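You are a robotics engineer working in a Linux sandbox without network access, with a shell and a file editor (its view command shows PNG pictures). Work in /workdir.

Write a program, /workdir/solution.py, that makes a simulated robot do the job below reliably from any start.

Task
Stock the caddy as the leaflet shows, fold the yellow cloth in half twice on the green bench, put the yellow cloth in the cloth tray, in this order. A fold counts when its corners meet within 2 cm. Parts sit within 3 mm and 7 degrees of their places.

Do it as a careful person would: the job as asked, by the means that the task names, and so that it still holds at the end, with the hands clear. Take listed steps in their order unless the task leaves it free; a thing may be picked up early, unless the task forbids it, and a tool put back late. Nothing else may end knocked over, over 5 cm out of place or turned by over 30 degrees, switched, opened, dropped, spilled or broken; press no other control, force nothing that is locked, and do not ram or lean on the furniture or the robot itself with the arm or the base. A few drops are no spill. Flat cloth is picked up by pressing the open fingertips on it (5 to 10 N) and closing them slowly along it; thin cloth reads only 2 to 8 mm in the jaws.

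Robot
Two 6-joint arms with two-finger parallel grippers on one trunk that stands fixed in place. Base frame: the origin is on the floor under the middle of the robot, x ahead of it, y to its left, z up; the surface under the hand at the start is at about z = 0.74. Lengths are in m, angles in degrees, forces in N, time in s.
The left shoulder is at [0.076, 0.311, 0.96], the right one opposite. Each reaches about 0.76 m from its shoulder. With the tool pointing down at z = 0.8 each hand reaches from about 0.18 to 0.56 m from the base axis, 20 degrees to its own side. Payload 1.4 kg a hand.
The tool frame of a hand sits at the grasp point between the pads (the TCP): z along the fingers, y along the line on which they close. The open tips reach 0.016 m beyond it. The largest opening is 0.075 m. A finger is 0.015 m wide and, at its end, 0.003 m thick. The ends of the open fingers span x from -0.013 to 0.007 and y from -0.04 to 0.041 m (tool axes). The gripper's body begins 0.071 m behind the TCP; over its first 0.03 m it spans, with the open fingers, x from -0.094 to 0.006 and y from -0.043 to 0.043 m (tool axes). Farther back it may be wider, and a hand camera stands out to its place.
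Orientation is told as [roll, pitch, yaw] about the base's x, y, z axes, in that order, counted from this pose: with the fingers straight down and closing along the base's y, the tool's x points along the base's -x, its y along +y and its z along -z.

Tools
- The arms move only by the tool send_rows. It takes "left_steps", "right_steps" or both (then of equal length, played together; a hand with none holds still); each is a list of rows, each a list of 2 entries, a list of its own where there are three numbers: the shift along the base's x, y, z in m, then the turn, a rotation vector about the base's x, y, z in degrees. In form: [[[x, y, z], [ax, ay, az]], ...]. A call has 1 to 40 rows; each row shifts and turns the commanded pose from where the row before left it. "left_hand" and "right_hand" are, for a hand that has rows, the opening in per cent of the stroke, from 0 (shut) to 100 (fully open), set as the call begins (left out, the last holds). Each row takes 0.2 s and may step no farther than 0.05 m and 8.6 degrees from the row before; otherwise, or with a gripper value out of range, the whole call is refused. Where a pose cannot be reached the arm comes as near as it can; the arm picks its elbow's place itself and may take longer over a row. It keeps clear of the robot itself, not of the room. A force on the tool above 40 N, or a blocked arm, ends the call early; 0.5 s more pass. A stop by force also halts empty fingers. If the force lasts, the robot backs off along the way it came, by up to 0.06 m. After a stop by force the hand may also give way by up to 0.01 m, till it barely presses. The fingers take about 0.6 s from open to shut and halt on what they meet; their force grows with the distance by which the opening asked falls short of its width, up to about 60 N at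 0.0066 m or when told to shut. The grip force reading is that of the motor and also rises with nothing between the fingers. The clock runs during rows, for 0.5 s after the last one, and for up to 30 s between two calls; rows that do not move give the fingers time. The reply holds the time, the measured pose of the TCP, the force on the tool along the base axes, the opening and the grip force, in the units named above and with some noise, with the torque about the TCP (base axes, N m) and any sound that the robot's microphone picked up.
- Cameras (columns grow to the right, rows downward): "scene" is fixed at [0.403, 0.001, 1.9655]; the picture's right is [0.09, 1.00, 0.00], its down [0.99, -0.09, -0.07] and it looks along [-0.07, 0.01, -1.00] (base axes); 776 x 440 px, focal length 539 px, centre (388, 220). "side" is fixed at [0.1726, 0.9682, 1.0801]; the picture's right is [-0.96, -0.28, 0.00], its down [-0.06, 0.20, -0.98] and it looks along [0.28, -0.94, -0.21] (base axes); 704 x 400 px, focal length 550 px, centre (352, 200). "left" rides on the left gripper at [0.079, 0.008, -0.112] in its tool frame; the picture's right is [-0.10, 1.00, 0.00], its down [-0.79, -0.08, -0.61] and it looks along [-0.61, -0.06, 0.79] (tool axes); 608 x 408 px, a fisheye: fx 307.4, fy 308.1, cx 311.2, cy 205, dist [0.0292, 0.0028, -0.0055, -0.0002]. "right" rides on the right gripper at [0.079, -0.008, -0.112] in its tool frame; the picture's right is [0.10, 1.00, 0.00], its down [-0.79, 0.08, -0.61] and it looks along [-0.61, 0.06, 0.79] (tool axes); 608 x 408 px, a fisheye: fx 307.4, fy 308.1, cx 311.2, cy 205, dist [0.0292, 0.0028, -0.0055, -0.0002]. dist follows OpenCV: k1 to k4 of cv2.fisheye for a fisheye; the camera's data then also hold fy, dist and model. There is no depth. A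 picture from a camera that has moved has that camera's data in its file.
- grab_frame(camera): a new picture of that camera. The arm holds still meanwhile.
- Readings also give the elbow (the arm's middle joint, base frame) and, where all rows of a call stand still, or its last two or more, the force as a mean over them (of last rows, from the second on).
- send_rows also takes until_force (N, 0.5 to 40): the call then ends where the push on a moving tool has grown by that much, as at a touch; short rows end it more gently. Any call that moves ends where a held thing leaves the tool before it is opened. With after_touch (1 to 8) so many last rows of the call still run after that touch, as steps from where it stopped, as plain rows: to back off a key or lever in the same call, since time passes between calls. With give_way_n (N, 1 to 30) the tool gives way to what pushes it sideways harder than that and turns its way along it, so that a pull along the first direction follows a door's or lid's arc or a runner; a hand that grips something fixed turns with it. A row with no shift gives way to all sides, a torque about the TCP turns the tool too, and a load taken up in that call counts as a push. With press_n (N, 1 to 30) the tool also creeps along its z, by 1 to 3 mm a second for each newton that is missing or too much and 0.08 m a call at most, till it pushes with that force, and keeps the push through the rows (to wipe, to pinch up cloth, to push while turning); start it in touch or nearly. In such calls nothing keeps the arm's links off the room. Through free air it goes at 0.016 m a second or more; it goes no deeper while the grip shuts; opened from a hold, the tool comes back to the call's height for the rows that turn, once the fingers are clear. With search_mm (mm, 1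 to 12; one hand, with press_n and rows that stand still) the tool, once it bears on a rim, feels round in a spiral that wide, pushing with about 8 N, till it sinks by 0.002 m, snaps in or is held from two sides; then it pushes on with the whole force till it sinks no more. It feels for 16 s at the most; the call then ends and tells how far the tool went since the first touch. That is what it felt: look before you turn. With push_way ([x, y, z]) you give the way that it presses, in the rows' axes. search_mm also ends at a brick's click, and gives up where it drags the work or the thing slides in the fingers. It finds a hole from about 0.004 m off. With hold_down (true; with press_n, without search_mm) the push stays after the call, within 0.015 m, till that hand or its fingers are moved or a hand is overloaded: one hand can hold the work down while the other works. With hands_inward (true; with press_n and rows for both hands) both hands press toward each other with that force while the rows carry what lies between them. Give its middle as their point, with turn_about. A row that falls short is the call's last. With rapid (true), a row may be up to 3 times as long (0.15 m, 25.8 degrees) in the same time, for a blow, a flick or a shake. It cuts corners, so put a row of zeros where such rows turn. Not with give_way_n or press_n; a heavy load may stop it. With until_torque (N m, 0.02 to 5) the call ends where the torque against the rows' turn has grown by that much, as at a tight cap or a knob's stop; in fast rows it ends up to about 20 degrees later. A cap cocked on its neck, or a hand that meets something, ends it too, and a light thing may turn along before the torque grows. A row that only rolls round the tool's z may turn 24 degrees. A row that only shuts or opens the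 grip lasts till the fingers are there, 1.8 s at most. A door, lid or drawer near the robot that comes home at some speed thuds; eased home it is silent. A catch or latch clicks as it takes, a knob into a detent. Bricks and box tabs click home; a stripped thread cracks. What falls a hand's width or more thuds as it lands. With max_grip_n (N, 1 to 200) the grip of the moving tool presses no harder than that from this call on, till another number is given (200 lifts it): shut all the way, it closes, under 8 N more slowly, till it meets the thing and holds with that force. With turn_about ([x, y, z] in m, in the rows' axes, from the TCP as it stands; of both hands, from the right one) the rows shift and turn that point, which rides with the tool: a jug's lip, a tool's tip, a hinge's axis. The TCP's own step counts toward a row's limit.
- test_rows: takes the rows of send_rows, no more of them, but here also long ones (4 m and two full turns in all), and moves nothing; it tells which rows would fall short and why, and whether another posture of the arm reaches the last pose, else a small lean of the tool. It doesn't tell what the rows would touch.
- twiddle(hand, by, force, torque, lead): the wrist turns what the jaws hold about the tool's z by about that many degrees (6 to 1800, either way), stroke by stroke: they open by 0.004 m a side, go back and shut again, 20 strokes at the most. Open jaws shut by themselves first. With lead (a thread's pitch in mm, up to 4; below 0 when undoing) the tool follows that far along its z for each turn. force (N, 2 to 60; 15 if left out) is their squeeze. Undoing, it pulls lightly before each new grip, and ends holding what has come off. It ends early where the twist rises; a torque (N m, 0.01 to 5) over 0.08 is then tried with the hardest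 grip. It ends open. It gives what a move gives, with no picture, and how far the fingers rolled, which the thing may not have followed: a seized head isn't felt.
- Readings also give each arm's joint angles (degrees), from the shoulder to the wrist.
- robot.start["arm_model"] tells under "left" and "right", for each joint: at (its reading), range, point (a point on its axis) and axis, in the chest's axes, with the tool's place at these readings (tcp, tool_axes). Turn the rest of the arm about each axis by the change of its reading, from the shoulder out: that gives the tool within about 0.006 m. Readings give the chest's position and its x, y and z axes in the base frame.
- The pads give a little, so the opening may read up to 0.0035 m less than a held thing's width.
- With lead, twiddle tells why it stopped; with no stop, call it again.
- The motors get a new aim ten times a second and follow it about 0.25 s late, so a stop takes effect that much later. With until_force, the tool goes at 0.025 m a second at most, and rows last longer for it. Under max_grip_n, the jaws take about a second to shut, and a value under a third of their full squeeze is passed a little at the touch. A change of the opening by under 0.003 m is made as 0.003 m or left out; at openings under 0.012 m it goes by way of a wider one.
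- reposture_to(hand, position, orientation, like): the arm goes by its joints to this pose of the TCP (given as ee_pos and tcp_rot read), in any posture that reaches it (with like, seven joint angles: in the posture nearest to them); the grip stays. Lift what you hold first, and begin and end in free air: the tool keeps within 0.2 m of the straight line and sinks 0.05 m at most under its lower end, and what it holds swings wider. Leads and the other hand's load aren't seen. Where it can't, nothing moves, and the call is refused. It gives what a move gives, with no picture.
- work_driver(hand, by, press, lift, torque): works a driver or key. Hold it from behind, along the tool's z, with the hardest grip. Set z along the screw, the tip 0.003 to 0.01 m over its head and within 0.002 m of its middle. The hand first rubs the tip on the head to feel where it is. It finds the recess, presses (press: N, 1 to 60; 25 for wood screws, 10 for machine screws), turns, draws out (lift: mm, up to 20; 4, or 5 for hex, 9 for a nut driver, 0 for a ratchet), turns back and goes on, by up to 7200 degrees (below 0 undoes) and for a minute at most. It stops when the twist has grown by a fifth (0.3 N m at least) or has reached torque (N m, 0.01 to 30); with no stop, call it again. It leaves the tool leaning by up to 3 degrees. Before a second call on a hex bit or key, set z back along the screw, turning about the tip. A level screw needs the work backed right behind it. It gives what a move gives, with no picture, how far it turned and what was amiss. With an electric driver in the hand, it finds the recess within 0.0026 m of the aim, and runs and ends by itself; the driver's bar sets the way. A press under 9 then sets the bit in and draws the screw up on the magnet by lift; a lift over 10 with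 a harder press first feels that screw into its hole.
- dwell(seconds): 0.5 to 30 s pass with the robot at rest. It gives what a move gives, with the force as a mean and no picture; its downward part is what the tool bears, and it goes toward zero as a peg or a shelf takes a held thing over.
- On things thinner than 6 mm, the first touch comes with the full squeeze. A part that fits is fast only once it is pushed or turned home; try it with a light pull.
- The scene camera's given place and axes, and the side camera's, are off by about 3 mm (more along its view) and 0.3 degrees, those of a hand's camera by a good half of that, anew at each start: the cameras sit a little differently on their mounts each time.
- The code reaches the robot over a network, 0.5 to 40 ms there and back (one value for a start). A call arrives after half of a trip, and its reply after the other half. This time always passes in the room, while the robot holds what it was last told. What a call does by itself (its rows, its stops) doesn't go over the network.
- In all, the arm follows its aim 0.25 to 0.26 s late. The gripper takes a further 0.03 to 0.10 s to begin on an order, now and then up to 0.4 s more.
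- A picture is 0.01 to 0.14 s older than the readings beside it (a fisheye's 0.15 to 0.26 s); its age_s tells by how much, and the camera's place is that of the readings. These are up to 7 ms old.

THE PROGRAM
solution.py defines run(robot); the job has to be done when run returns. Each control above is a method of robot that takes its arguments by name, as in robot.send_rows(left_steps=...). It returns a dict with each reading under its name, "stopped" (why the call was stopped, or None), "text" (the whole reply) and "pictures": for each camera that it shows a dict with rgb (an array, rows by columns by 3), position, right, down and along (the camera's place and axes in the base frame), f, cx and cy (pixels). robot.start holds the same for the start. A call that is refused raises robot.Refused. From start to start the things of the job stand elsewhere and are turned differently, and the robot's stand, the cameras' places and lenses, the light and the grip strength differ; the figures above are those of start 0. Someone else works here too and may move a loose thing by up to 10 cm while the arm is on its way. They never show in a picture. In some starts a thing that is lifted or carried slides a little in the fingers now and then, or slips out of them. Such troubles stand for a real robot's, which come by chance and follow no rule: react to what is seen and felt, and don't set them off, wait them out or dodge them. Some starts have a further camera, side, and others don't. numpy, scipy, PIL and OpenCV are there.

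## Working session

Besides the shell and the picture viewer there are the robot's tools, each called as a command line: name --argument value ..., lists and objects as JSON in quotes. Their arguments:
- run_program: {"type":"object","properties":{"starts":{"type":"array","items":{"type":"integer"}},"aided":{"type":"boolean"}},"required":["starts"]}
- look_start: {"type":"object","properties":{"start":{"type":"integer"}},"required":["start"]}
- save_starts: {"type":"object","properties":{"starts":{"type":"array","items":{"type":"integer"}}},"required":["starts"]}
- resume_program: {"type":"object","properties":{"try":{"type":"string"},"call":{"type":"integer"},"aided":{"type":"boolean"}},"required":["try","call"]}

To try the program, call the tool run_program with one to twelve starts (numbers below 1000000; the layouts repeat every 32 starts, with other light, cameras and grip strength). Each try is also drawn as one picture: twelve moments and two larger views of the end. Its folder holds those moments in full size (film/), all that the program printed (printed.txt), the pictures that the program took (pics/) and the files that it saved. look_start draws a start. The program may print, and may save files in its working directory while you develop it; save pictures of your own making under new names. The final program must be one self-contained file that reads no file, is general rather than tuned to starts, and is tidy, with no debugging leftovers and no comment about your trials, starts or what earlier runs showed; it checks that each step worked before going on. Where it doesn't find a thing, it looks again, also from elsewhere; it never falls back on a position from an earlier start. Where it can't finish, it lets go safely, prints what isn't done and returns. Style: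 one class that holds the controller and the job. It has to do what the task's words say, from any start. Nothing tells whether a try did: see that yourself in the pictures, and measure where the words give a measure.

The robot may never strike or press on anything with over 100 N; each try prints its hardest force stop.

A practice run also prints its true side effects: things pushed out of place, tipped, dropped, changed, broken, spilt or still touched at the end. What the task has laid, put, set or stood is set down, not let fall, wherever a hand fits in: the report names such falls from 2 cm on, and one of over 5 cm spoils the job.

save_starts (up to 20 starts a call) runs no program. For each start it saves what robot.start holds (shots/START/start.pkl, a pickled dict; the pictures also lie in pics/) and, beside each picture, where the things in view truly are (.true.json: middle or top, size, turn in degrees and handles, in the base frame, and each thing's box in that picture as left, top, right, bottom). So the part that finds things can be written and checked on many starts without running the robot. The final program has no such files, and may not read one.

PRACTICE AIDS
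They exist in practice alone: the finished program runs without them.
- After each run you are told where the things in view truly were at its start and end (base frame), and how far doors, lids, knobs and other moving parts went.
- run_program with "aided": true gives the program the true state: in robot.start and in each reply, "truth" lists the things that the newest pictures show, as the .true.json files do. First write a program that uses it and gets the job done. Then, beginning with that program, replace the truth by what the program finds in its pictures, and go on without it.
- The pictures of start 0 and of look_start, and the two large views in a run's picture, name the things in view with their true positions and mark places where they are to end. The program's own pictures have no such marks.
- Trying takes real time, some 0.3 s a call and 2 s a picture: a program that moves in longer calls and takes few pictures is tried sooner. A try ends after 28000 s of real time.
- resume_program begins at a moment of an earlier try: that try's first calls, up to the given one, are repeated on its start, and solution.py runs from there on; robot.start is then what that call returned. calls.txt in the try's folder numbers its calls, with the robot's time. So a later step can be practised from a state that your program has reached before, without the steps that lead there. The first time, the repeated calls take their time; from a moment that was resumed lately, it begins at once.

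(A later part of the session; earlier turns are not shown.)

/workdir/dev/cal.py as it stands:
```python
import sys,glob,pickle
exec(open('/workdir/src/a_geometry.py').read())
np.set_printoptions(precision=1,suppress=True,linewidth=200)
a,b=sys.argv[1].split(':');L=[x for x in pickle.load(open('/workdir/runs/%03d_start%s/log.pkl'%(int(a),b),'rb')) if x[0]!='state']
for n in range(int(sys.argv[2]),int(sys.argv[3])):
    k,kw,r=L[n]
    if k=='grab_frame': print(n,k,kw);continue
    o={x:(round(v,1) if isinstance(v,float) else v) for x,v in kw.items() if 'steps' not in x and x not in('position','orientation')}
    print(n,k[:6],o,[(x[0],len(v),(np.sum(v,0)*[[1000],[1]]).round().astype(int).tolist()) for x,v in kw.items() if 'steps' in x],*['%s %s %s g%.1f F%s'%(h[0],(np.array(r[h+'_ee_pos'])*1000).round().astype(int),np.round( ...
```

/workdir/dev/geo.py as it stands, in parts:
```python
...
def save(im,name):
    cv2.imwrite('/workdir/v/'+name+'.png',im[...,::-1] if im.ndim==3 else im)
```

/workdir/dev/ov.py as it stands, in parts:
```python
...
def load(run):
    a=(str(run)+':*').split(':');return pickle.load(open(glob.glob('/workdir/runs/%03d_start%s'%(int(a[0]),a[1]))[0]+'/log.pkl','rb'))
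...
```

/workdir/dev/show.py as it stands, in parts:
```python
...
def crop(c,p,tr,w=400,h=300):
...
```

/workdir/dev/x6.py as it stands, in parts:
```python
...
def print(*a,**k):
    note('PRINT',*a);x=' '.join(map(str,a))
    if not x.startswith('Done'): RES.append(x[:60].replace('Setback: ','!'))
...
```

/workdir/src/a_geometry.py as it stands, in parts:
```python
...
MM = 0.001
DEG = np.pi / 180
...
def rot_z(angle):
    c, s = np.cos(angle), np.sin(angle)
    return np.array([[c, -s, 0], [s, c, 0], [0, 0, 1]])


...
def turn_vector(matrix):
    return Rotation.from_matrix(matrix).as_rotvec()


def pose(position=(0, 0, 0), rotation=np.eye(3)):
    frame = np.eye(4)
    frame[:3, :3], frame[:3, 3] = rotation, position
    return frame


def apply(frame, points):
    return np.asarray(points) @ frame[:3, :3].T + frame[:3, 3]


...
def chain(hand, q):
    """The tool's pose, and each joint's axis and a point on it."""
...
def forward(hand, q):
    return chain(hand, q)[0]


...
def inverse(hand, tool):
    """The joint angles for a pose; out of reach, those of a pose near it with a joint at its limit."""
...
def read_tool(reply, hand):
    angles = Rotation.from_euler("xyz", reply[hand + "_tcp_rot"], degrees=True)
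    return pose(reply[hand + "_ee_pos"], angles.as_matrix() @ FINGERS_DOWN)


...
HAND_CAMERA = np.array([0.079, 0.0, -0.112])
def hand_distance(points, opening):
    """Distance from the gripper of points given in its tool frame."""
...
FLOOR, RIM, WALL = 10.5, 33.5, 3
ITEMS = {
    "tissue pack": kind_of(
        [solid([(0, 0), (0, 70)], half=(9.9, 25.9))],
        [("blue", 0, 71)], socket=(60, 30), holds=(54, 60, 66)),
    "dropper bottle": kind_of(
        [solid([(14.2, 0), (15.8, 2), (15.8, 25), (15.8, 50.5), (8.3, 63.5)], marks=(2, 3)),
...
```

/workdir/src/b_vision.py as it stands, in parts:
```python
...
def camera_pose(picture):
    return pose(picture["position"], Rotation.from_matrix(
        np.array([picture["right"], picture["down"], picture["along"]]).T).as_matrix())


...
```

```bash
cd /workdir/runs/051_start753; sed -n 268,286p log.txt | cut -c1-200; python ../../dev/cal.py 51:753 330 385 | cut -c1-200; python -c "
from PIL import Image
ims=[Image.open('pics/%s_scene.png'%n).crop((250,100,650,400)).resize((640,480)) for n in ('369','426')]
W=Image.new('RGB',(1280,480))
for i,m in enumerate(ims): W.paste(m,(i*640,0))
W.save('/workdir/v/a.png')"
```

```text
[328 526] SIGHT scene 8 [219.6 -84.6] [ 505.1 -153.1] [534.9  -7.9] [256.2  60.7]
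[328 526] SPANS [287. 149.]
[330 527] look scene 1.2s cad 0.78/0.74/0.6; tra 0.76/0.76/1.5; tis 0.73/0.73/1.1; dro! 0.63/0.23/1.5; air 0.89/0.87/0.6; fin 0.85/0.70/0.9; swa! 0.73/0.00/0.6; ins 0.89/0.83/0.5
[330 527] SIGHT scene 8 [219.5 -84.4] [ 505.  -153.2] [534.9  -7.9] [256.3  60.7]
[330 527] CLOTH survey [[252, 60, 741], [529, -5, 741], [522, -3, 743], [269, 59, 742]] top 0.77
F1 [3, -17, -1] [0, 7, -2]
[330 527] HERE 5.4 [377.8 -45.9] -14 [287.  148.9]
[330 527] PLAN 5.4 [387.4  -7.1] [35, 35]
[341 542] look left 11.4s 
[341 542] SIGHT left 7 [220.6 -83.4] [ 503.9 -151.3] [535.7  -7.9] [254.9  58.7]
[342 542] look right 1.9s 
[342 542] SIGHT right 7 [222.8 -84. ] [ 503.  -150.9] [535.5  -7.7] [255.5  58.6]
[351 548] look left 11.5s 
[351 548] SIGHT left 8 [223.1 -84. ] [ 502.9 -148.4] [535.   -9.8] [255.   58.3]
[352 548] look right 1.7s fin 0.79/0.78/0.6
[352 548] SIGHT right 8 [223.8 -84. ] [ 501.4 -149.1] [533.9  -9.9] [254.8  58.4]
[361 554] look left 10.8s 
[361 554] SIGHT left 7 [223.9 -84.3] [ 501.3 -147.8] [533.8 -10.8] [254.7  58. ]
[362 554] look right 1.9s cad 0.63/0.42/1.4
330 grab_frame {'camera': 'scene'}
331 send_r {'max_grip_n': 200, 'left_hand': 61.3, 'right_hand': 61.3} [('l', 2, [[0, 0, 0], [0, 0, 0]]), ('r', 2, [[0, 0, 0], [0, 0, 0]])] l [ 97 524 977] [ 0 -9 81] g46.2 F[0 2 1] r [ 199 -477  982] 
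332 send_r {} [('l', 40, [[293, -511, -86], [-14, -27, -183]]), ('r', 40, [[162, 383, -139], [12, -29, 127]])] l [390  17 892] [  -2  -34 -102] g46.2 F[-5  2 -1] r [361 -97 852] [  3 -34  78] g45.5 F[
333 send_r {} [('l', 3, [[-5, 3, -45], [1, 1, 0]]), ('r', 3, [[0, 0, 0], [0, 0, 0]])] l [388  17 853] [  -1  -34 -102] g46.2 F[0 0 1] r [361 -97 852] [  3 -34  78] g45.5 F[-1  0  2] 
334 grab_frame {'camera': 'left'}
335 dwell {'seconds': 0.5} [] l [388  17 853] [  -1  -34 -102] g46.2 F[1 0 1] r [361 -97 852] [  3 -34  78] g45.5 F[ 0 -2  2] 
336 grab_frame {'camera': 'left'}
337 dwell {'seconds': 0.5} [] l [388  17 853] [  -1  -34 -102] g46.2 F[0 1 1] r [361 -97 851] [  3 -34  78] g45.5 F[ 1 -2  2] 
338 grab_frame {'camera': 'left'}
339 dwell {'seconds': 0.5} [] l [388  17 853] [  -2  -34 -102] g46.2 F[ 1 -1  2] r [361 -97 851] [  3 -34  78] g45.5 F[0 0 2] 
340 grab_frame {'camera': 'left'}
341 dwell {'seconds': 0.5} [] l [387  17 853] [  -2  -34 -102] g46.2 F[0 0 1] r [361 -97 851] [  3 -34  78] g45.5 F[ 0 -1  2] 
342 grab_frame {'camera': 'right'}
343 send_r {} [('l', 5, [[-2, 0, -50], [0, 1, 1]]), ('r', 5, [[1, -2, -52], [-1, 0, 0]])] l [386  16 803] [  -2  -34 -102] g46.2 F[-1  0  1] r [362 -97 801] [  2 -34  78] g45.5 F[1 0 1] 
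344 grab_frame {'camera': 'left'}
345 dwell {'seconds': 0.5} [] l [386  16 803] [  -2  -34 -102] g46.2 F[0 0 2] r [362 -97 801] [  2 -34  78] g45.5 F[1 0 1] 
346 grab_frame {'camera': 'left'}
347 dwell {'seconds': 0.5} [] l [386  16 803] [  -2  -34 -102] g46.2 F[0 1 1] r [362 -97 800] [  2 -34  78] g45.5 F[1 0 1] 
348 grab_frame {'camera': 'left'}
349 dwell {'seconds': 0.5} [] l [386  16 803] [  -2  -34 -102] g46.2 F[0 1 1] r [362 -97 800] [  2 -34  78] g45.5 F[0 0 2] 
350 grab_frame {'camera': 'left'}
351 dwell {'seconds': 0.5} [] l [386  16 803] [  -2  -34 -102] g46.2 F[0 0 2] r [362 -97 800] [  2 -34  78] g45.5 F[ 0 -1  2] 
352 grab_frame {'camera': 'right'}
353 send_r {} [('l', 3, [[-2, -2, -34], [0, 0, -1]]), ('r', 3, [[-1, 1, -35], [0, 0, -1]])] l [384  14 769] [  -2  -34 -102] g46.2 F[1 0 1] r [362 -96 765] [  2 -34  78] g45.5 F[1 0 2] 
354 grab_frame {'camera': 'left'}
355 dwell {'seconds': 0.5} [] l [384  14 769] [  -2  -34 -102] g46.2 F[1 0 0] r [362 -96 765] [  2 -34  78] g45.5 F[1 0 1] 
356 grab_frame {'camera': 'left'}
357 dwell {'seconds': 0.5} [] l [384  14 769] [  -2  -34 -102] g46.2 F[1 0 2] r [362 -96 765] [  2 -34  78] g45.5 F[2 0 2] 
358 grab_frame {'camera': 'left'}
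359 dwell {'seconds': 0.5} [] l [384  14 769] [  -2  -34 -102] g46.2 F[0 0 1] r [362 -96 765] [  2 -34  78] g45.5 F[ 1 -1  1] 
360 grab_frame {'camera': 'left'}
361 dwell {'seconds': 0.5} [] l [384  14 769] [  -2  -34 -102] g46.2 F[-1  0  2] r [362 -96 765] [  2 -34  78] g45.5 F[0 0 2] 
362 grab_frame {'camera': 'right'}
363 send_r {} [('l', 13, [[-24, 29, -49], [8, 4, 0]]), ('r', 13, [[-39, -27, -43], [-7, 8, -1]])] l [385  13 758] [  -2  -34 -102] g46.2 F[-2  2 17] r [363 -94 752] [  2 -35  77] g45.5 F[ 0 -3 17] 
364 send_r {} [('l', 6, [[3, 25, -5], [4, 0, 2]]), ('r', 6, [[-11, -16, -3], [-4, 3, -1]])] l [387  17 757] [  -2  -34 -102] g46.2 F[ 0 -3 17] r [363 -97 752] [  3 -34  77] g45.5 F[-2  1 16] 
365 send_r {'max_grip_n': 5, 'left_hand': 32.0, 'right_hand': 33.3} [('l', 12, [[0, 0, 0], [0, 0, 0]]), ('r', 12, [[0, 0, 0], [0, 0, 0]])] l [389  18 757] [  -2  -34 -102] g23.4 F[-3 -2 16] r [364 -97
366 send_r {} [('l', 5, [[33, -51, 65], [-12, -6, -1]]), ('r', 5, [[55, 47, 47], [11, -11, 2]])] l [387  18 763] [  -3  -35 -101] g23.8 F[ 1  0 -2] r [360 -94 756] [  3 -34  77] g23.8 F[ 1  0 -3] 
367 send_r {'max_grip_n': 5, 'left_hand': 80.0, 'right_hand': 0.0} [('l', 5, [[0, 0, 0], [0, 0, 0]]), ('r', 5, [[0, 0, 0], [0, 0, 0]])] l [389  17 767] [  -2  -35 -102] g59.8 F[ 0  0 -3] r [361 -94 75
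368 send_r {'max_grip_n': 200, 'right_hand': 0.0} [('r', 2, [[0, 0, 0], [0, 0, 0]])] l [389  17 767] [  -2  -35 -102] g59.8 F[ 1 -1 -2] r [361 -94 758] [  2 -34  78] g3.5 F[ 1  0 -2] 
369 send_r {} [('l', 3, [[-6, -11, -10], [1, 0, 0]]), ('r', 3, [[1, -2, 23], [1, 0, -1]])] l [388   6 769] [  -1  -34 -103] g59.8 F[-2  3  1] r [360 -97 779] [  3 -35  77] g3.5 F[ 2  1 -2] 
370 grab_frame {'camera': 'left'}
371 send_r {'max_grip_n': 5, 'left_hand': 0.0} [('l', 5, [[0, 0, 0], [0, 0, 0]])] l [388   5 767] [  -1  -34 -103] g5.3 F[-2  0  1] r [360 -97 780] [  3 -35  77] g3.5 F[ 1  1 -2] 
372 send_r {'max_grip_n': 200, 'left_hand': 0.0, 'right_hand': 0.0} [('l', 2, [[0, 0, 0], [0, 0, 0]]), ('r', 2, [[0, 0, 0], [0, 0, 0]])] l [388   5 767] [  -1  -34 -103] g4.2 F[-2  2  1] r [360 -97 78
373 grab_frame {'camera': 'left'}
374 grab_frame {'camera': 'right'}
375 send_r {} [('l', 6, [[4, 6, 31], [-1, 0, 0]]), ('r', 6, [[1, -6, 15], [-1, 0, 0]])] l [386  11 786] [  -2  -34 -102] g4.2 F[ 0 -1 -2] r [362 -98 795] [  2 -35  77] g3.5 F[ 0  1 -3] 
376 send_r {} [('l', 9, [[-1, 3, 116], [1, 0, 0]]), ('r', 9, [[-3, -2, 119], [0, 0, 0]])] l [387  12 902] [  -2  -34 -102] g4.2 F[ 0  0 -2] r [363 -98 913] [  2 -35  77] g3.5 F[ 0  1 -2] 
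377 send_r {} [('l', 12, [[195, -5, -11], [-7, -30, 0]]), ('r', 12, [[193, -5, -12], [-7, -31, 1]])] l [576   7 900] [  33  -30 -121] g3.8 F[-4  1  0] r [ 548 -102  906] [-34 -29  98] g3.5 F[-4 -1  0]
378 send_r {} [('l', 24, [[-194, 43, -150], [-3, -12, 0]]), ('r', 24, [[-195, 52, -162], [-5, -13, 1]])] l [436  31 820] [  64  -13 -137] g4.2 F[-2  1 15] r [383 -37 774] [-55 -25 106] g3.8 F[2 0 4] 
379 send_r {} [('l', 2, [[-4, -2, -3], [0, 1, 0]]), ('r', 2, [[-3, 2, -4], [-1, 1, 1]])] l [435  32 818] [  64  -13 -136] g4.2 F[-4  1 17] r [381 -36 772] [-55 -24 106] g3.8 F[2 0 5] 
380 send_r {'max_grip_n': 200, 'left_hand': 33.3, 'right_hand': 33.3} [('l', 3, [[0, 0, 0], [0, 0, 0]]), ('r', 3, [[0, 0, 0], [0, 0, 0]])] l [436  30 821] [  65  -13 -136] g25.2 F[-3  2 14] r [369 -46
381 send_r {} [('l', 10, [[27, 12, 95], [-2, -22, -2]]), ('r', 10, [[-20, -12, 39], [1, -3, -1]])] l [415  58 838] [  65  -12 -136] g25.2 F[ 1 -2 -2] r [340 -63 775] [-50 -22 105] g24.8 F[ 2  0 -3] 
382 send_r {} [('l', 5, [[2, -4, 51], [0, 0, 0]]), ('r', 5, [[3, 4, 55], [0, 0, 0]])] l [413  59 888] [  65  -12 -136] g25.2 F[ 0  1 -2] r [340 -63 827] [-49 -21 105] g24.8 F[ 1 -1 -4] 
383 send_r {} [('l', 40, [[-225, 485, 56], [-41, 49, 154]]), ('r', 40, [[-122, -417, 140], [33, 37, -130]])] l [193 540 944] [  2 -18  46] g25.2 F[ 1 -1 -2] r [ 220 -475  968] [  0  -8 -42] g24.8 F[ 2
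384 send_r {} [('l', 9, [[-96, -19, 32], [-10, 3, 35]]), ('r', 9, [[-20, 0, 13], [2, 0, -7]])] l [ 98 522 977] [ 0 -8 81] g25.2 F[ 1  0 -2] r [ 198 -476  982] [  2  -6 -50] g24.8 F[ 0  0 -1] 
```

View /workdir/v/a.png

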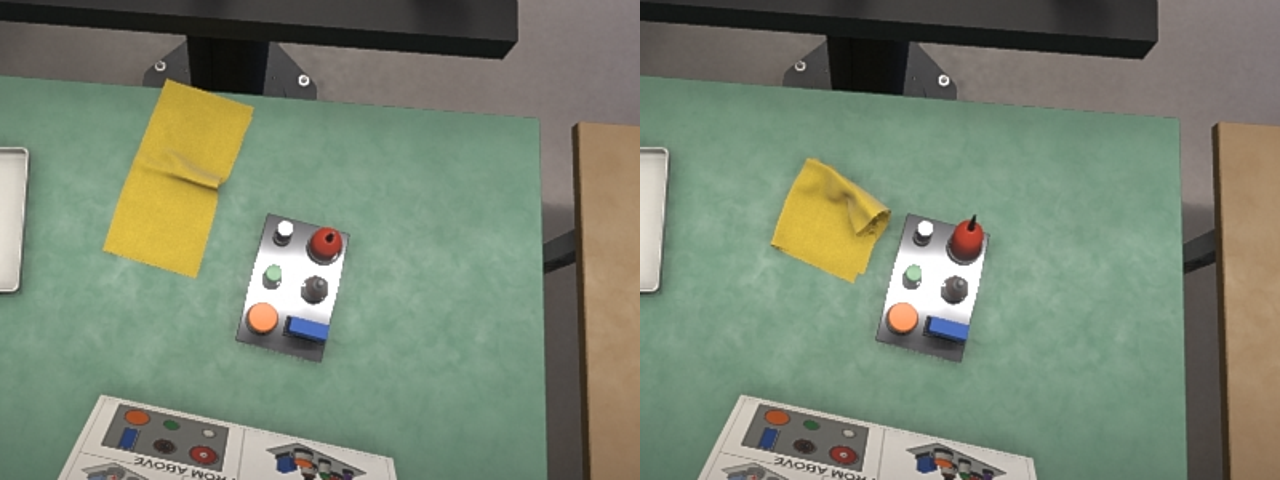

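```bash
cd /workdir; sed -n 260,413p src/a_geometry.py; cat > dev/ck.py <<'E'
import pickle
exec(open('/workdir/src/a_geometry.py').read())
L=[(k,kw,r) for k,kw,r in pickle.load(open('/workdir/runs/051_start753/log.pkl','rb')) if k!='state']
for n in (333,353,377,378,379):
    r=L[n][2]; T=read_tool(r,'left'); q=inverse('left',T)
    print(n,np.round(q/DEG),r['left_joint angles'],np.round(norm((forward('left',q)-T)[:3,3])*1000,1),np.round(chain('left',q)[2][2:5]*1000))
tr=[r['truth'] for k,kw,r in L[:340] if isinstance(r,dict) and r.get('truth')]
for o in tr[-1]: print({k:v for k,v in o.items() if k!='box'})
E
python dev/ck.py | cut -c1-260
```

```text
    """An upright solid from its (radius, height) profile: round, or a box grown by the radius.

    marks lists the profile's corners that show as lines even where they are not on the outline.
    """
    return Bag(profile=np.array(profile) * MM, at=np.array(at) * MM, marks=marks,
               half=None if half is None else np.array(half) * MM, bore=None if bore is None else bore * MM)


def distance(shape, points):
    """Roughly the signed distance of points from a shape, which is a list of solids."""
    nearest = np.full(points.shape[:-1], np.inf)
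    for part in shape:
        x, y, z = points[..., 0] - part.at[0], points[..., 1] - part.at[1], points[..., 2]
        r = np.hypot(x, y) if part.half is None else np.maximum(abs(x) - part.half[0], abs(y) - part.half[1])
        side = r - np.interp(z, part.profile[:, 1], part.profile[:, 0])
        if part.bore is not None:
            side = np.maximum(side, part.bore - r)
        ends = np.maximum(part.profile[0, 1] - z, z - part.profile[-1, 1])
        nearest = np.minimum(nearest, np.maximum(side, ends))
    return nearest


def midpoints(start, end, step):
    count = max(1, round(norm(end - start) / step))
    return start + (np.arange(count)[:, None] + 0.5) / count * (end - start)


def loop(part, radius, height, step):
    """Points round a solid at one height, and the level directions that point out of it."""
    if part.half is None:
        count = max(4, round(2 * np.pi * radius / step))
        angles = 2 * np.pi * np.arange(count) / count
        out = np.c_[np.cos(angles), np.sin(angles)]
        points = radius * out
    else:
        corners = np.array([[1, 1], [-1, 1], [-1, -1], [1, -1]]) * (part.half + radius)
        sides = [midpoints(corners[k - 1], corners[k], step) for k in range(4)]
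        out = np.repeat([[1, 0], [0, 1], [-1, 0], [0, -1]], [len(side) for side in sides], 0)
        points = np.concatenate(sides)
    return np.c_[points + part.at, np.full(len(points), height)], np.c_[out, np.zeros(len(out))]


def skin(shape, step):
    """Evenly spread points on a shape's outside, and their normals."""
    points, normals = [], []
    for part in shape:
        inner = part.bore if part.bore is not None else 0.0 if part.half is None else -part.half.min()
        outline = np.r_[part.profile, [[inner, part.profile[-1, 1]]]]
        for start, end in zip(outline, outline[1:]):
            outward, upward = unit(end - start)[::-1] * (1, -1)
            for radius, height in midpoints(start, end, step):
                ring, out = loop(part, radius, height, step)
                points.append(ring)
                normals.append(outward * out + upward * UP)
    points, normals = np.concatenate(points), np.concatenate(normals)
    bare = distance(shape, points + 0.5 * MM * normals) > 0
    return points[bare], normals[bare]


def edges(shape, eye, step):
    """Points on the creases, marks and outlines of a shape as seen from eye, and their directions."""
    points, directions = [], []

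    def add_line(start, end):
        points.append(midpoints(start, end, step))
        directions.append(np.tile(unit(end - start), (len(points[-1]), 1)))

    for part in shape:
        low, high = part.profile[0, 1], part.profile[-1, 1]
        toward = eye[:2] - part.at
        slopes = np.diff(np.r_[[[0, low]], part.profile, [[0, high]]], axis=0)
        bores = [] if part.bore is None else [(part.bore, low), (part.bore, high)]
        for k, (radius, height) in enumerate([*part.profile, *bores]):
            ring, out = loop(part, radius, height, step)
            if part.marks is not None and k not in part.marks:
                before, after = (rise * (out[:, :2] @ toward - radius) - run * (eye[2] - height)
                                 for run, rise in slopes[k:k + 2])
                ring, out = ring[before * after < 0], out[before * after < 0]
            points.append(ring)
            directions.append(np.cross(UP, out))
        for (r0, z0), (r1, z1) in zip(part.profile, part.profile[1:]):
            if part.half is not None:
                for sign in lattice((-1, 1), (-1, 1)) if part.marks is None else ():
                    add_line(np.r_[part.at + sign * (part.half + r0), z0], np.r_[part.at + sign * (part.half + r1), z1])
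            elif z1 - z0 > MM:
                cosine = (r0 + (r1 - r0) * (eye[2] - z0) / (z1 - z0)) / max(norm(toward), 1e-9)
                for side in (-1, 1) if abs(cosine) < 1 else ():
                    out = heading_vector(bearing(toward) + side * np.arccos(cosine))
                    add_line(np.r_[part.at, z0] + r0 * out, np.r_[part.at, z1] + r1 * out)
    return np.concatenate(points), np.concatenate(directions)


def hidden(points, eye, bodies):
    """Which points lie behind any of the bodies, each a (kind, pose), as seen from eye."""
    rays = unit(eye - points)
    steps = np.r_[np.arange(1.2, 40, 1.2), np.arange(40, 200, 3)] * MM
    covered = np.zeros(len(points), bool)
    for kind, frame in bodies:
        offset = apply(frame, kind.middle) - points
        passing = norm(offset - rays * np.maximum((offset * rays).sum(1, keepdims=True), 0), axis=1)
        near = np.flatnonzero((passing < kind.reach) & ~covered)
        probes = apply(inv(frame), points[near, None] + steps[:, None] * rays[near, None])
        covered[near] = (distance(kind.shape, probes.astype(np.float32)) < -0.25 * MM).any(1)
    return covered


def kind_of(shape, paint, step=5 * MM, squeeze=45, outline=None, **more):
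    """A kind of thing. paint lists (colour, lowest, highest) bands of its surface, the telling one first.

    A thing with confusing inner edges has an outline: a plainer shape, which is measured by colour alone.
    """
    points, normals = skin(shape, step)
    low, high = points.min(0), points.max(0)
    foot = shape[0].profile[:, 0].max() + (np.zeros(2) if shape[0].half is None else shape[0].half)
    bands = [(colour, (points[:, 2] >= start * MM) & (points[:, 2] <= end * MM)) for colour, start, end in paint]
    return Bag(shape=shape, points=points, normals=normals, bands=bands, middle=(low + high) / 2,
               reach=norm(high - low) / 2 + step, height=high[2], round=shape[0].half is None,
               half=np.maximum(high, -low)[:2], foot=foot, squeeze=squeeze, outline=outline, **more)


FLOOR, RIM, WALL = 10.5, 33.5, 3
ITEMS = {
    "tissue pack": kind_of(
        [solid([(0, 0), (0, 70)], half=(9.9, 25.9))],
        [("blue", 0, 71)], socket=(60, 30), holds=(54, 60, 66)),
    "dropper bottle": kind_of(
        [solid([(14.2, 0), (15.8, 2), (15.8, 25), (15.8, 50.5), (8.3, 63.5)], marks=(2, 3)),
         solid([(9.6, 63.5), (9.6, 77.5)], marks=(0,)), solid([(4.9, 77.5), (4.9, 95)], marks=())],
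        [("brown", 51, 63), ("murky", 0, 24), ("label", 26, 49), ("black", 64, 96)], socket=(0, 30), holds=(47, 52)),
    "air blower": kind_of(
        [solid([(18.5, 0), (21.3, 2.7), (21.3, 50.7), (18.7, 62.8), (7.8, 74.6)], marks=()),
         solid([(5.4, 74.6), (1.7, 115)], marks=(0,))],
        [("red", 0, 73)], squeeze=17, socket=(-66, 30), holds=(49, 54)),
    "finger cot jar": kind_of(
        [solid([(18.8, 0), (18.8, 49)], marks=()), solid([(19.8, 49), (19.8, 60)])],
        [("orange", 50, 61), ("label", 0, 48)], socket=(60, -34.3), holds=(50, 56)),
    "swab tube": kind_of(
        [solid([(10.8, 0), (10.8, 63)], marks=()), solid([(11.8, 63), (11.8, 78)])],
        [("green", 64, 79), ("label", 38, 60)], step=4 * MM, socket=(0, -34.3), holds=(67, 73)),
    "inspection torch": kind_of(
        [solid([(8.7, 0), (8.7, 53.6)], marks=()), solid([(10.5, 53.6), (10.5, 70)])],
        [("purple", 0, 52), ("white", 69.5, 71)], step=4 * MM, socket=(-66, -34.3), holds=(58, 65)),
}
LEAFLET_STEPS = (("tissue pack", "dropper bottle", "air blower"), ("finger cot jar", "swab tube", "inspection torch"))
BORES = {"dropper bottle": 17.3, "air blower": 22.7, "finger cot jar": 20.2, "swab tube": 12.2, "inspection torch": 10.1}
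CADDY = kind_of(
    [solid([(0, 0), (0, FLOOR)], half=(97.8, 63.6)),
     solid([(WALL, FLOOR), (WALL, RIM)], ITEMS["tissue pack"].socket, half=(11.2, 27.2), bore=0),
     *(solid([(bore + WALL, FLOOR), (bore + WALL, RIM)], ITEMS[name].socket, bore=bore) for name, bore in BORES.items())],
    [("grey", 0, 40)], step=9 * MM)
TRAY = kind_of(
    [solid([(0, 0), (0, 4)], half=(104, 104), marks=()), solid([(4.4, 0), (4.4, 22)], half=(104, 104), bore=0)],
    [("white", 0, 30)], step=16 * MM, outline=[solid([(4.4, 0), (4.4, 22)], half=(104, 104), marks=())])
KINDS = {"caddy": CADDY, "tray": TRAY, **ITEMS}
333 [-34.  33.   3.  42. -32.  66.] [33.5, 32.8, 0.0, 92.8, 42.1, 57.8, -65.9] 0.0 [[ 196.  210. 1182.]
 [ 391.   81. 1087.]
 [ 404.   72. 1015.]]
353 [-34.  42.   9.  27. -32.  65.] [34.0, 41.8, 0.0, 99.3, 26.6, 57.7, -65.0] 0.0 [[ 223.  190. 1157.]
 [ 389.   78. 1003.]
 [ 402.   69.  931.]]
377 [-26.  47. -24.  32. -28.  77.] [25.7, 46.6, 0.0, 65.8, 32.5, 61.9, -77.2] 0.0 [[ 251.  208. 1141.]
 [ 476.  100. 1103.]
 [ 514.   81. 1042.]]
378 [-35.  35.  52. -61. -16.  83.] [35.1, 35.4, 0.0, 142.0, -61.1, 74.0, -83.3] 0.0 [[ 201.  200. 1175.]
 [ 260.  159.  933.]
 [ 314.  121.  900.]]
379 [-35.  36.  52. -61. -15.  84.] [35.3, 35.6, 0.0, 142.1, -61.2, 74.5, -83.6] 0.0 [[ 202.  200. 1175.]
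 [ 259.  159.  932.]
 [ 313.  121.  899.]]
{'name': 'caddy', 'centre': [0.53, 0.139, 0.757], 'size': [0.196, 0.128, 0.034], 'yaw': -10.0, 'tilt': 0, 'foot_top_z': [0.74, 0.774]}
{'name': 'blue tissue pack', 'centre': [0.595, 0.159, 0.786], 'size': [0.02, 0.052, 0.07], 'yaw': 170.0, 'tilt': 0, 'foot_top_z': [0.751, 0.821]}
{'name': 'red air blower', 'centre': [0.47, 0.179, 0.808], 'size': [0.043, 0.043, 0.115], 'yaw': -28.0, 'tilt': 0, 'foot_top_z': [0.751, 0.866]}
{'name': 'dropper bottle', 'centre': [0.536, 0.169, 0.798], 'size': [0.032, 0.032, 0.095], 'yaw': -74.0, 'tilt': 0, 'foot_top_z': [0.751, 0.846]}
{'name': 'purple inspection torch', 'centre': [0.459, 0.118, 0.786], 'size': [0.022, 0.022, 0.07], 'yaw': -177.0, 'tilt': 0, 'foot_top_z': [0.751, 0.821]}
{'name': 'swab tube', 'centre': [0.525, 0.106, 0.79], 'size': [0.024, 0.024, 0.078], 'yaw': 107.0, 'tilt': 0, 'foot_top_z': [0.751, 0.829]}
{'name': 'finger cot jar', 'centre': [0.584, 0.095, 0.781], 'size': [0.04, 0.04, 0.06], 'yaw': -170.0, 'tilt': 0, 'foot_top_z': [0.751, 0.811]}
{'name': 'yellow cloth', 'centre': [0.375, -0.044, 0.743], 'corners': [[0.219, -0.081, 0.75], [0.5, -0.149, 0.743], [0.529, -0.005, 0.741], [0.252, 0.06, 0.741]], 'top_z': 0.77, 'own_corners': [[0.252, 0.06, 0.741], [0.529, -0.005, 0.741], [0.522, -0.003, 0.74
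{'name': 'green bench', 'top': [0.63, -0.1, 0.74], 'size': [1.21, 0.79], 'yaw': 90.0}
{'name': 'cloth tray', 'top': [0.473, -0.38, 0.744], 'size': [0.208, 0.208], 'yaw': 95.0}
{'name': 'cloth tray', 'centre': [0.473, -0.38, 0.751], 'size': [0.22, 0.22, 0.022], 'yaw': -85.0, 'tilt': 0, 'foot_top_z': [0.74, 0.762]}
{'name': 'caddy leaflet', 'centre': [0.829, 0.072, 0.873], 'size': [0.42, 0.193, 0.265], 'yaw': -97.0, 'tilt': 0, 'foot_top_z': [0.74, 1.005]}
```

```bash
cd /workdir; cat > dev/ck.py <<'E'
import pickle
exec(open('/workdir/src/a_geometry.py').read());exec(open('/workdir/src/b_vision.py').read())
L=[(k,kw,r) for k,kw,r in pickle.load(open('/workdir/runs/051_start753/log.pkl','rb')) if k!='state']
last=None;prev=None
for n,(k,kw,r) in enumerate(L):
    if 'left_ee_pos' in r: last=read_tool(r,'left')
    if k=='grab_frame' and kw['camera']=='left' and 'pictures' in r:
        m=inv(last)@camera_pose(r['pictures']['left'])
        if prev is None or norm((m-prev)[:3,3])>0.002 or n>330: print(n,np.round(m[:3,3]*1000,1),np.round(turn_vector(m[:3,:3])/DEG,1))
        prev=m
cad=pose((0.53,0.139,0.74),rot_z(-10*DEG))
for n in (353,377,378,379):
    T=read_tool(L[n][2],'left')
    print(n,[(name[:6],round(1000*hand_distance(apply(inv(T)@cad@pose(np.r_[k.socket,FLOOR]*MM),k.points),0.004).min())) for name,k in ITEMS.items()], np.round(apply(T,HAND_CAMERA)*1000))
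E
python dev/ck.py | cut -c1-260 | tail -40; grep -c "look left 1[0-9]\.\|look right 1[0-9]\." runs/05[1-5]*/log.txt | grep -v ":0"
```

```text
6 [  78.6    7.6 -111.3] [-28.5 -31.4  91.8]
334 [  79.4    8.6 -112.1] [-28.4 -31.4  91.8]
336 [  79.3    8.7 -112.1] [-28.4 -31.4  91.8]
338 [  79.3    8.6 -112. ] [-28.4 -31.4  91.8]
340 [  79.4    8.5 -112. ] [-28.4 -31.3  91.9]
344 [  79.4    8.5 -111.7] [-28.4 -31.3  91.8]
346 [  79.4    8.6 -111.8] [-28.4 -31.3  91.8]
348 [  79.6    8.6 -111.6] [-28.4 -31.4  91.8]
350 [  79.5    8.6 -111.6] [-28.4 -31.4  91.8]
354 [  79.6    8.4 -111.7] [-28.4 -31.4  91.8]
356 [  79.7    8.3 -111.6] [-28.4 -31.3  91.8]
358 [  79.6    8.2 -111.7] [-28.4 -31.3  91.8]
360 [  79.7    8.3 -111.7] [-28.4 -31.3  91.8]
370 [  79.3    8.5 -111.5] [-28.4 -31.4  91.9]
373 [  79.3    8.7 -111.9] [-28.4 -31.3  91.8]
353 [('tissue', 144), ('droppe', 86), ('air bl', 26), ('finger', 124), ('swab t', 76), ('inspec', 19)] [415. 139. 817.]
377 [('tissue', 97), ('droppe', 85), ('air bl', 121), ('finger', 104), ('swab t', 96), ('inspec', 122)] [583. 137. 941.]
378 [('tissue', 135), ('droppe', 78), ('air bl', 21), ('finger', 130), ('swab t', 84), ('inspec', 42)] [431. 164. 850.]
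379 [('tissue', 136), ('droppe', 79), ('air bl', 22), ('finger', 130), ('swab t', 85), ('inspec', 43)] [429. 165. 849.]
runs/051_start753/log.txt:4
runs/051_start756/log.txt:1
runs/054_start1021/log.txt:4
runs/054_start994/log.txt:7
runs/054_start999/log.txt:2
runs/055_start1095/log.txt:1
```

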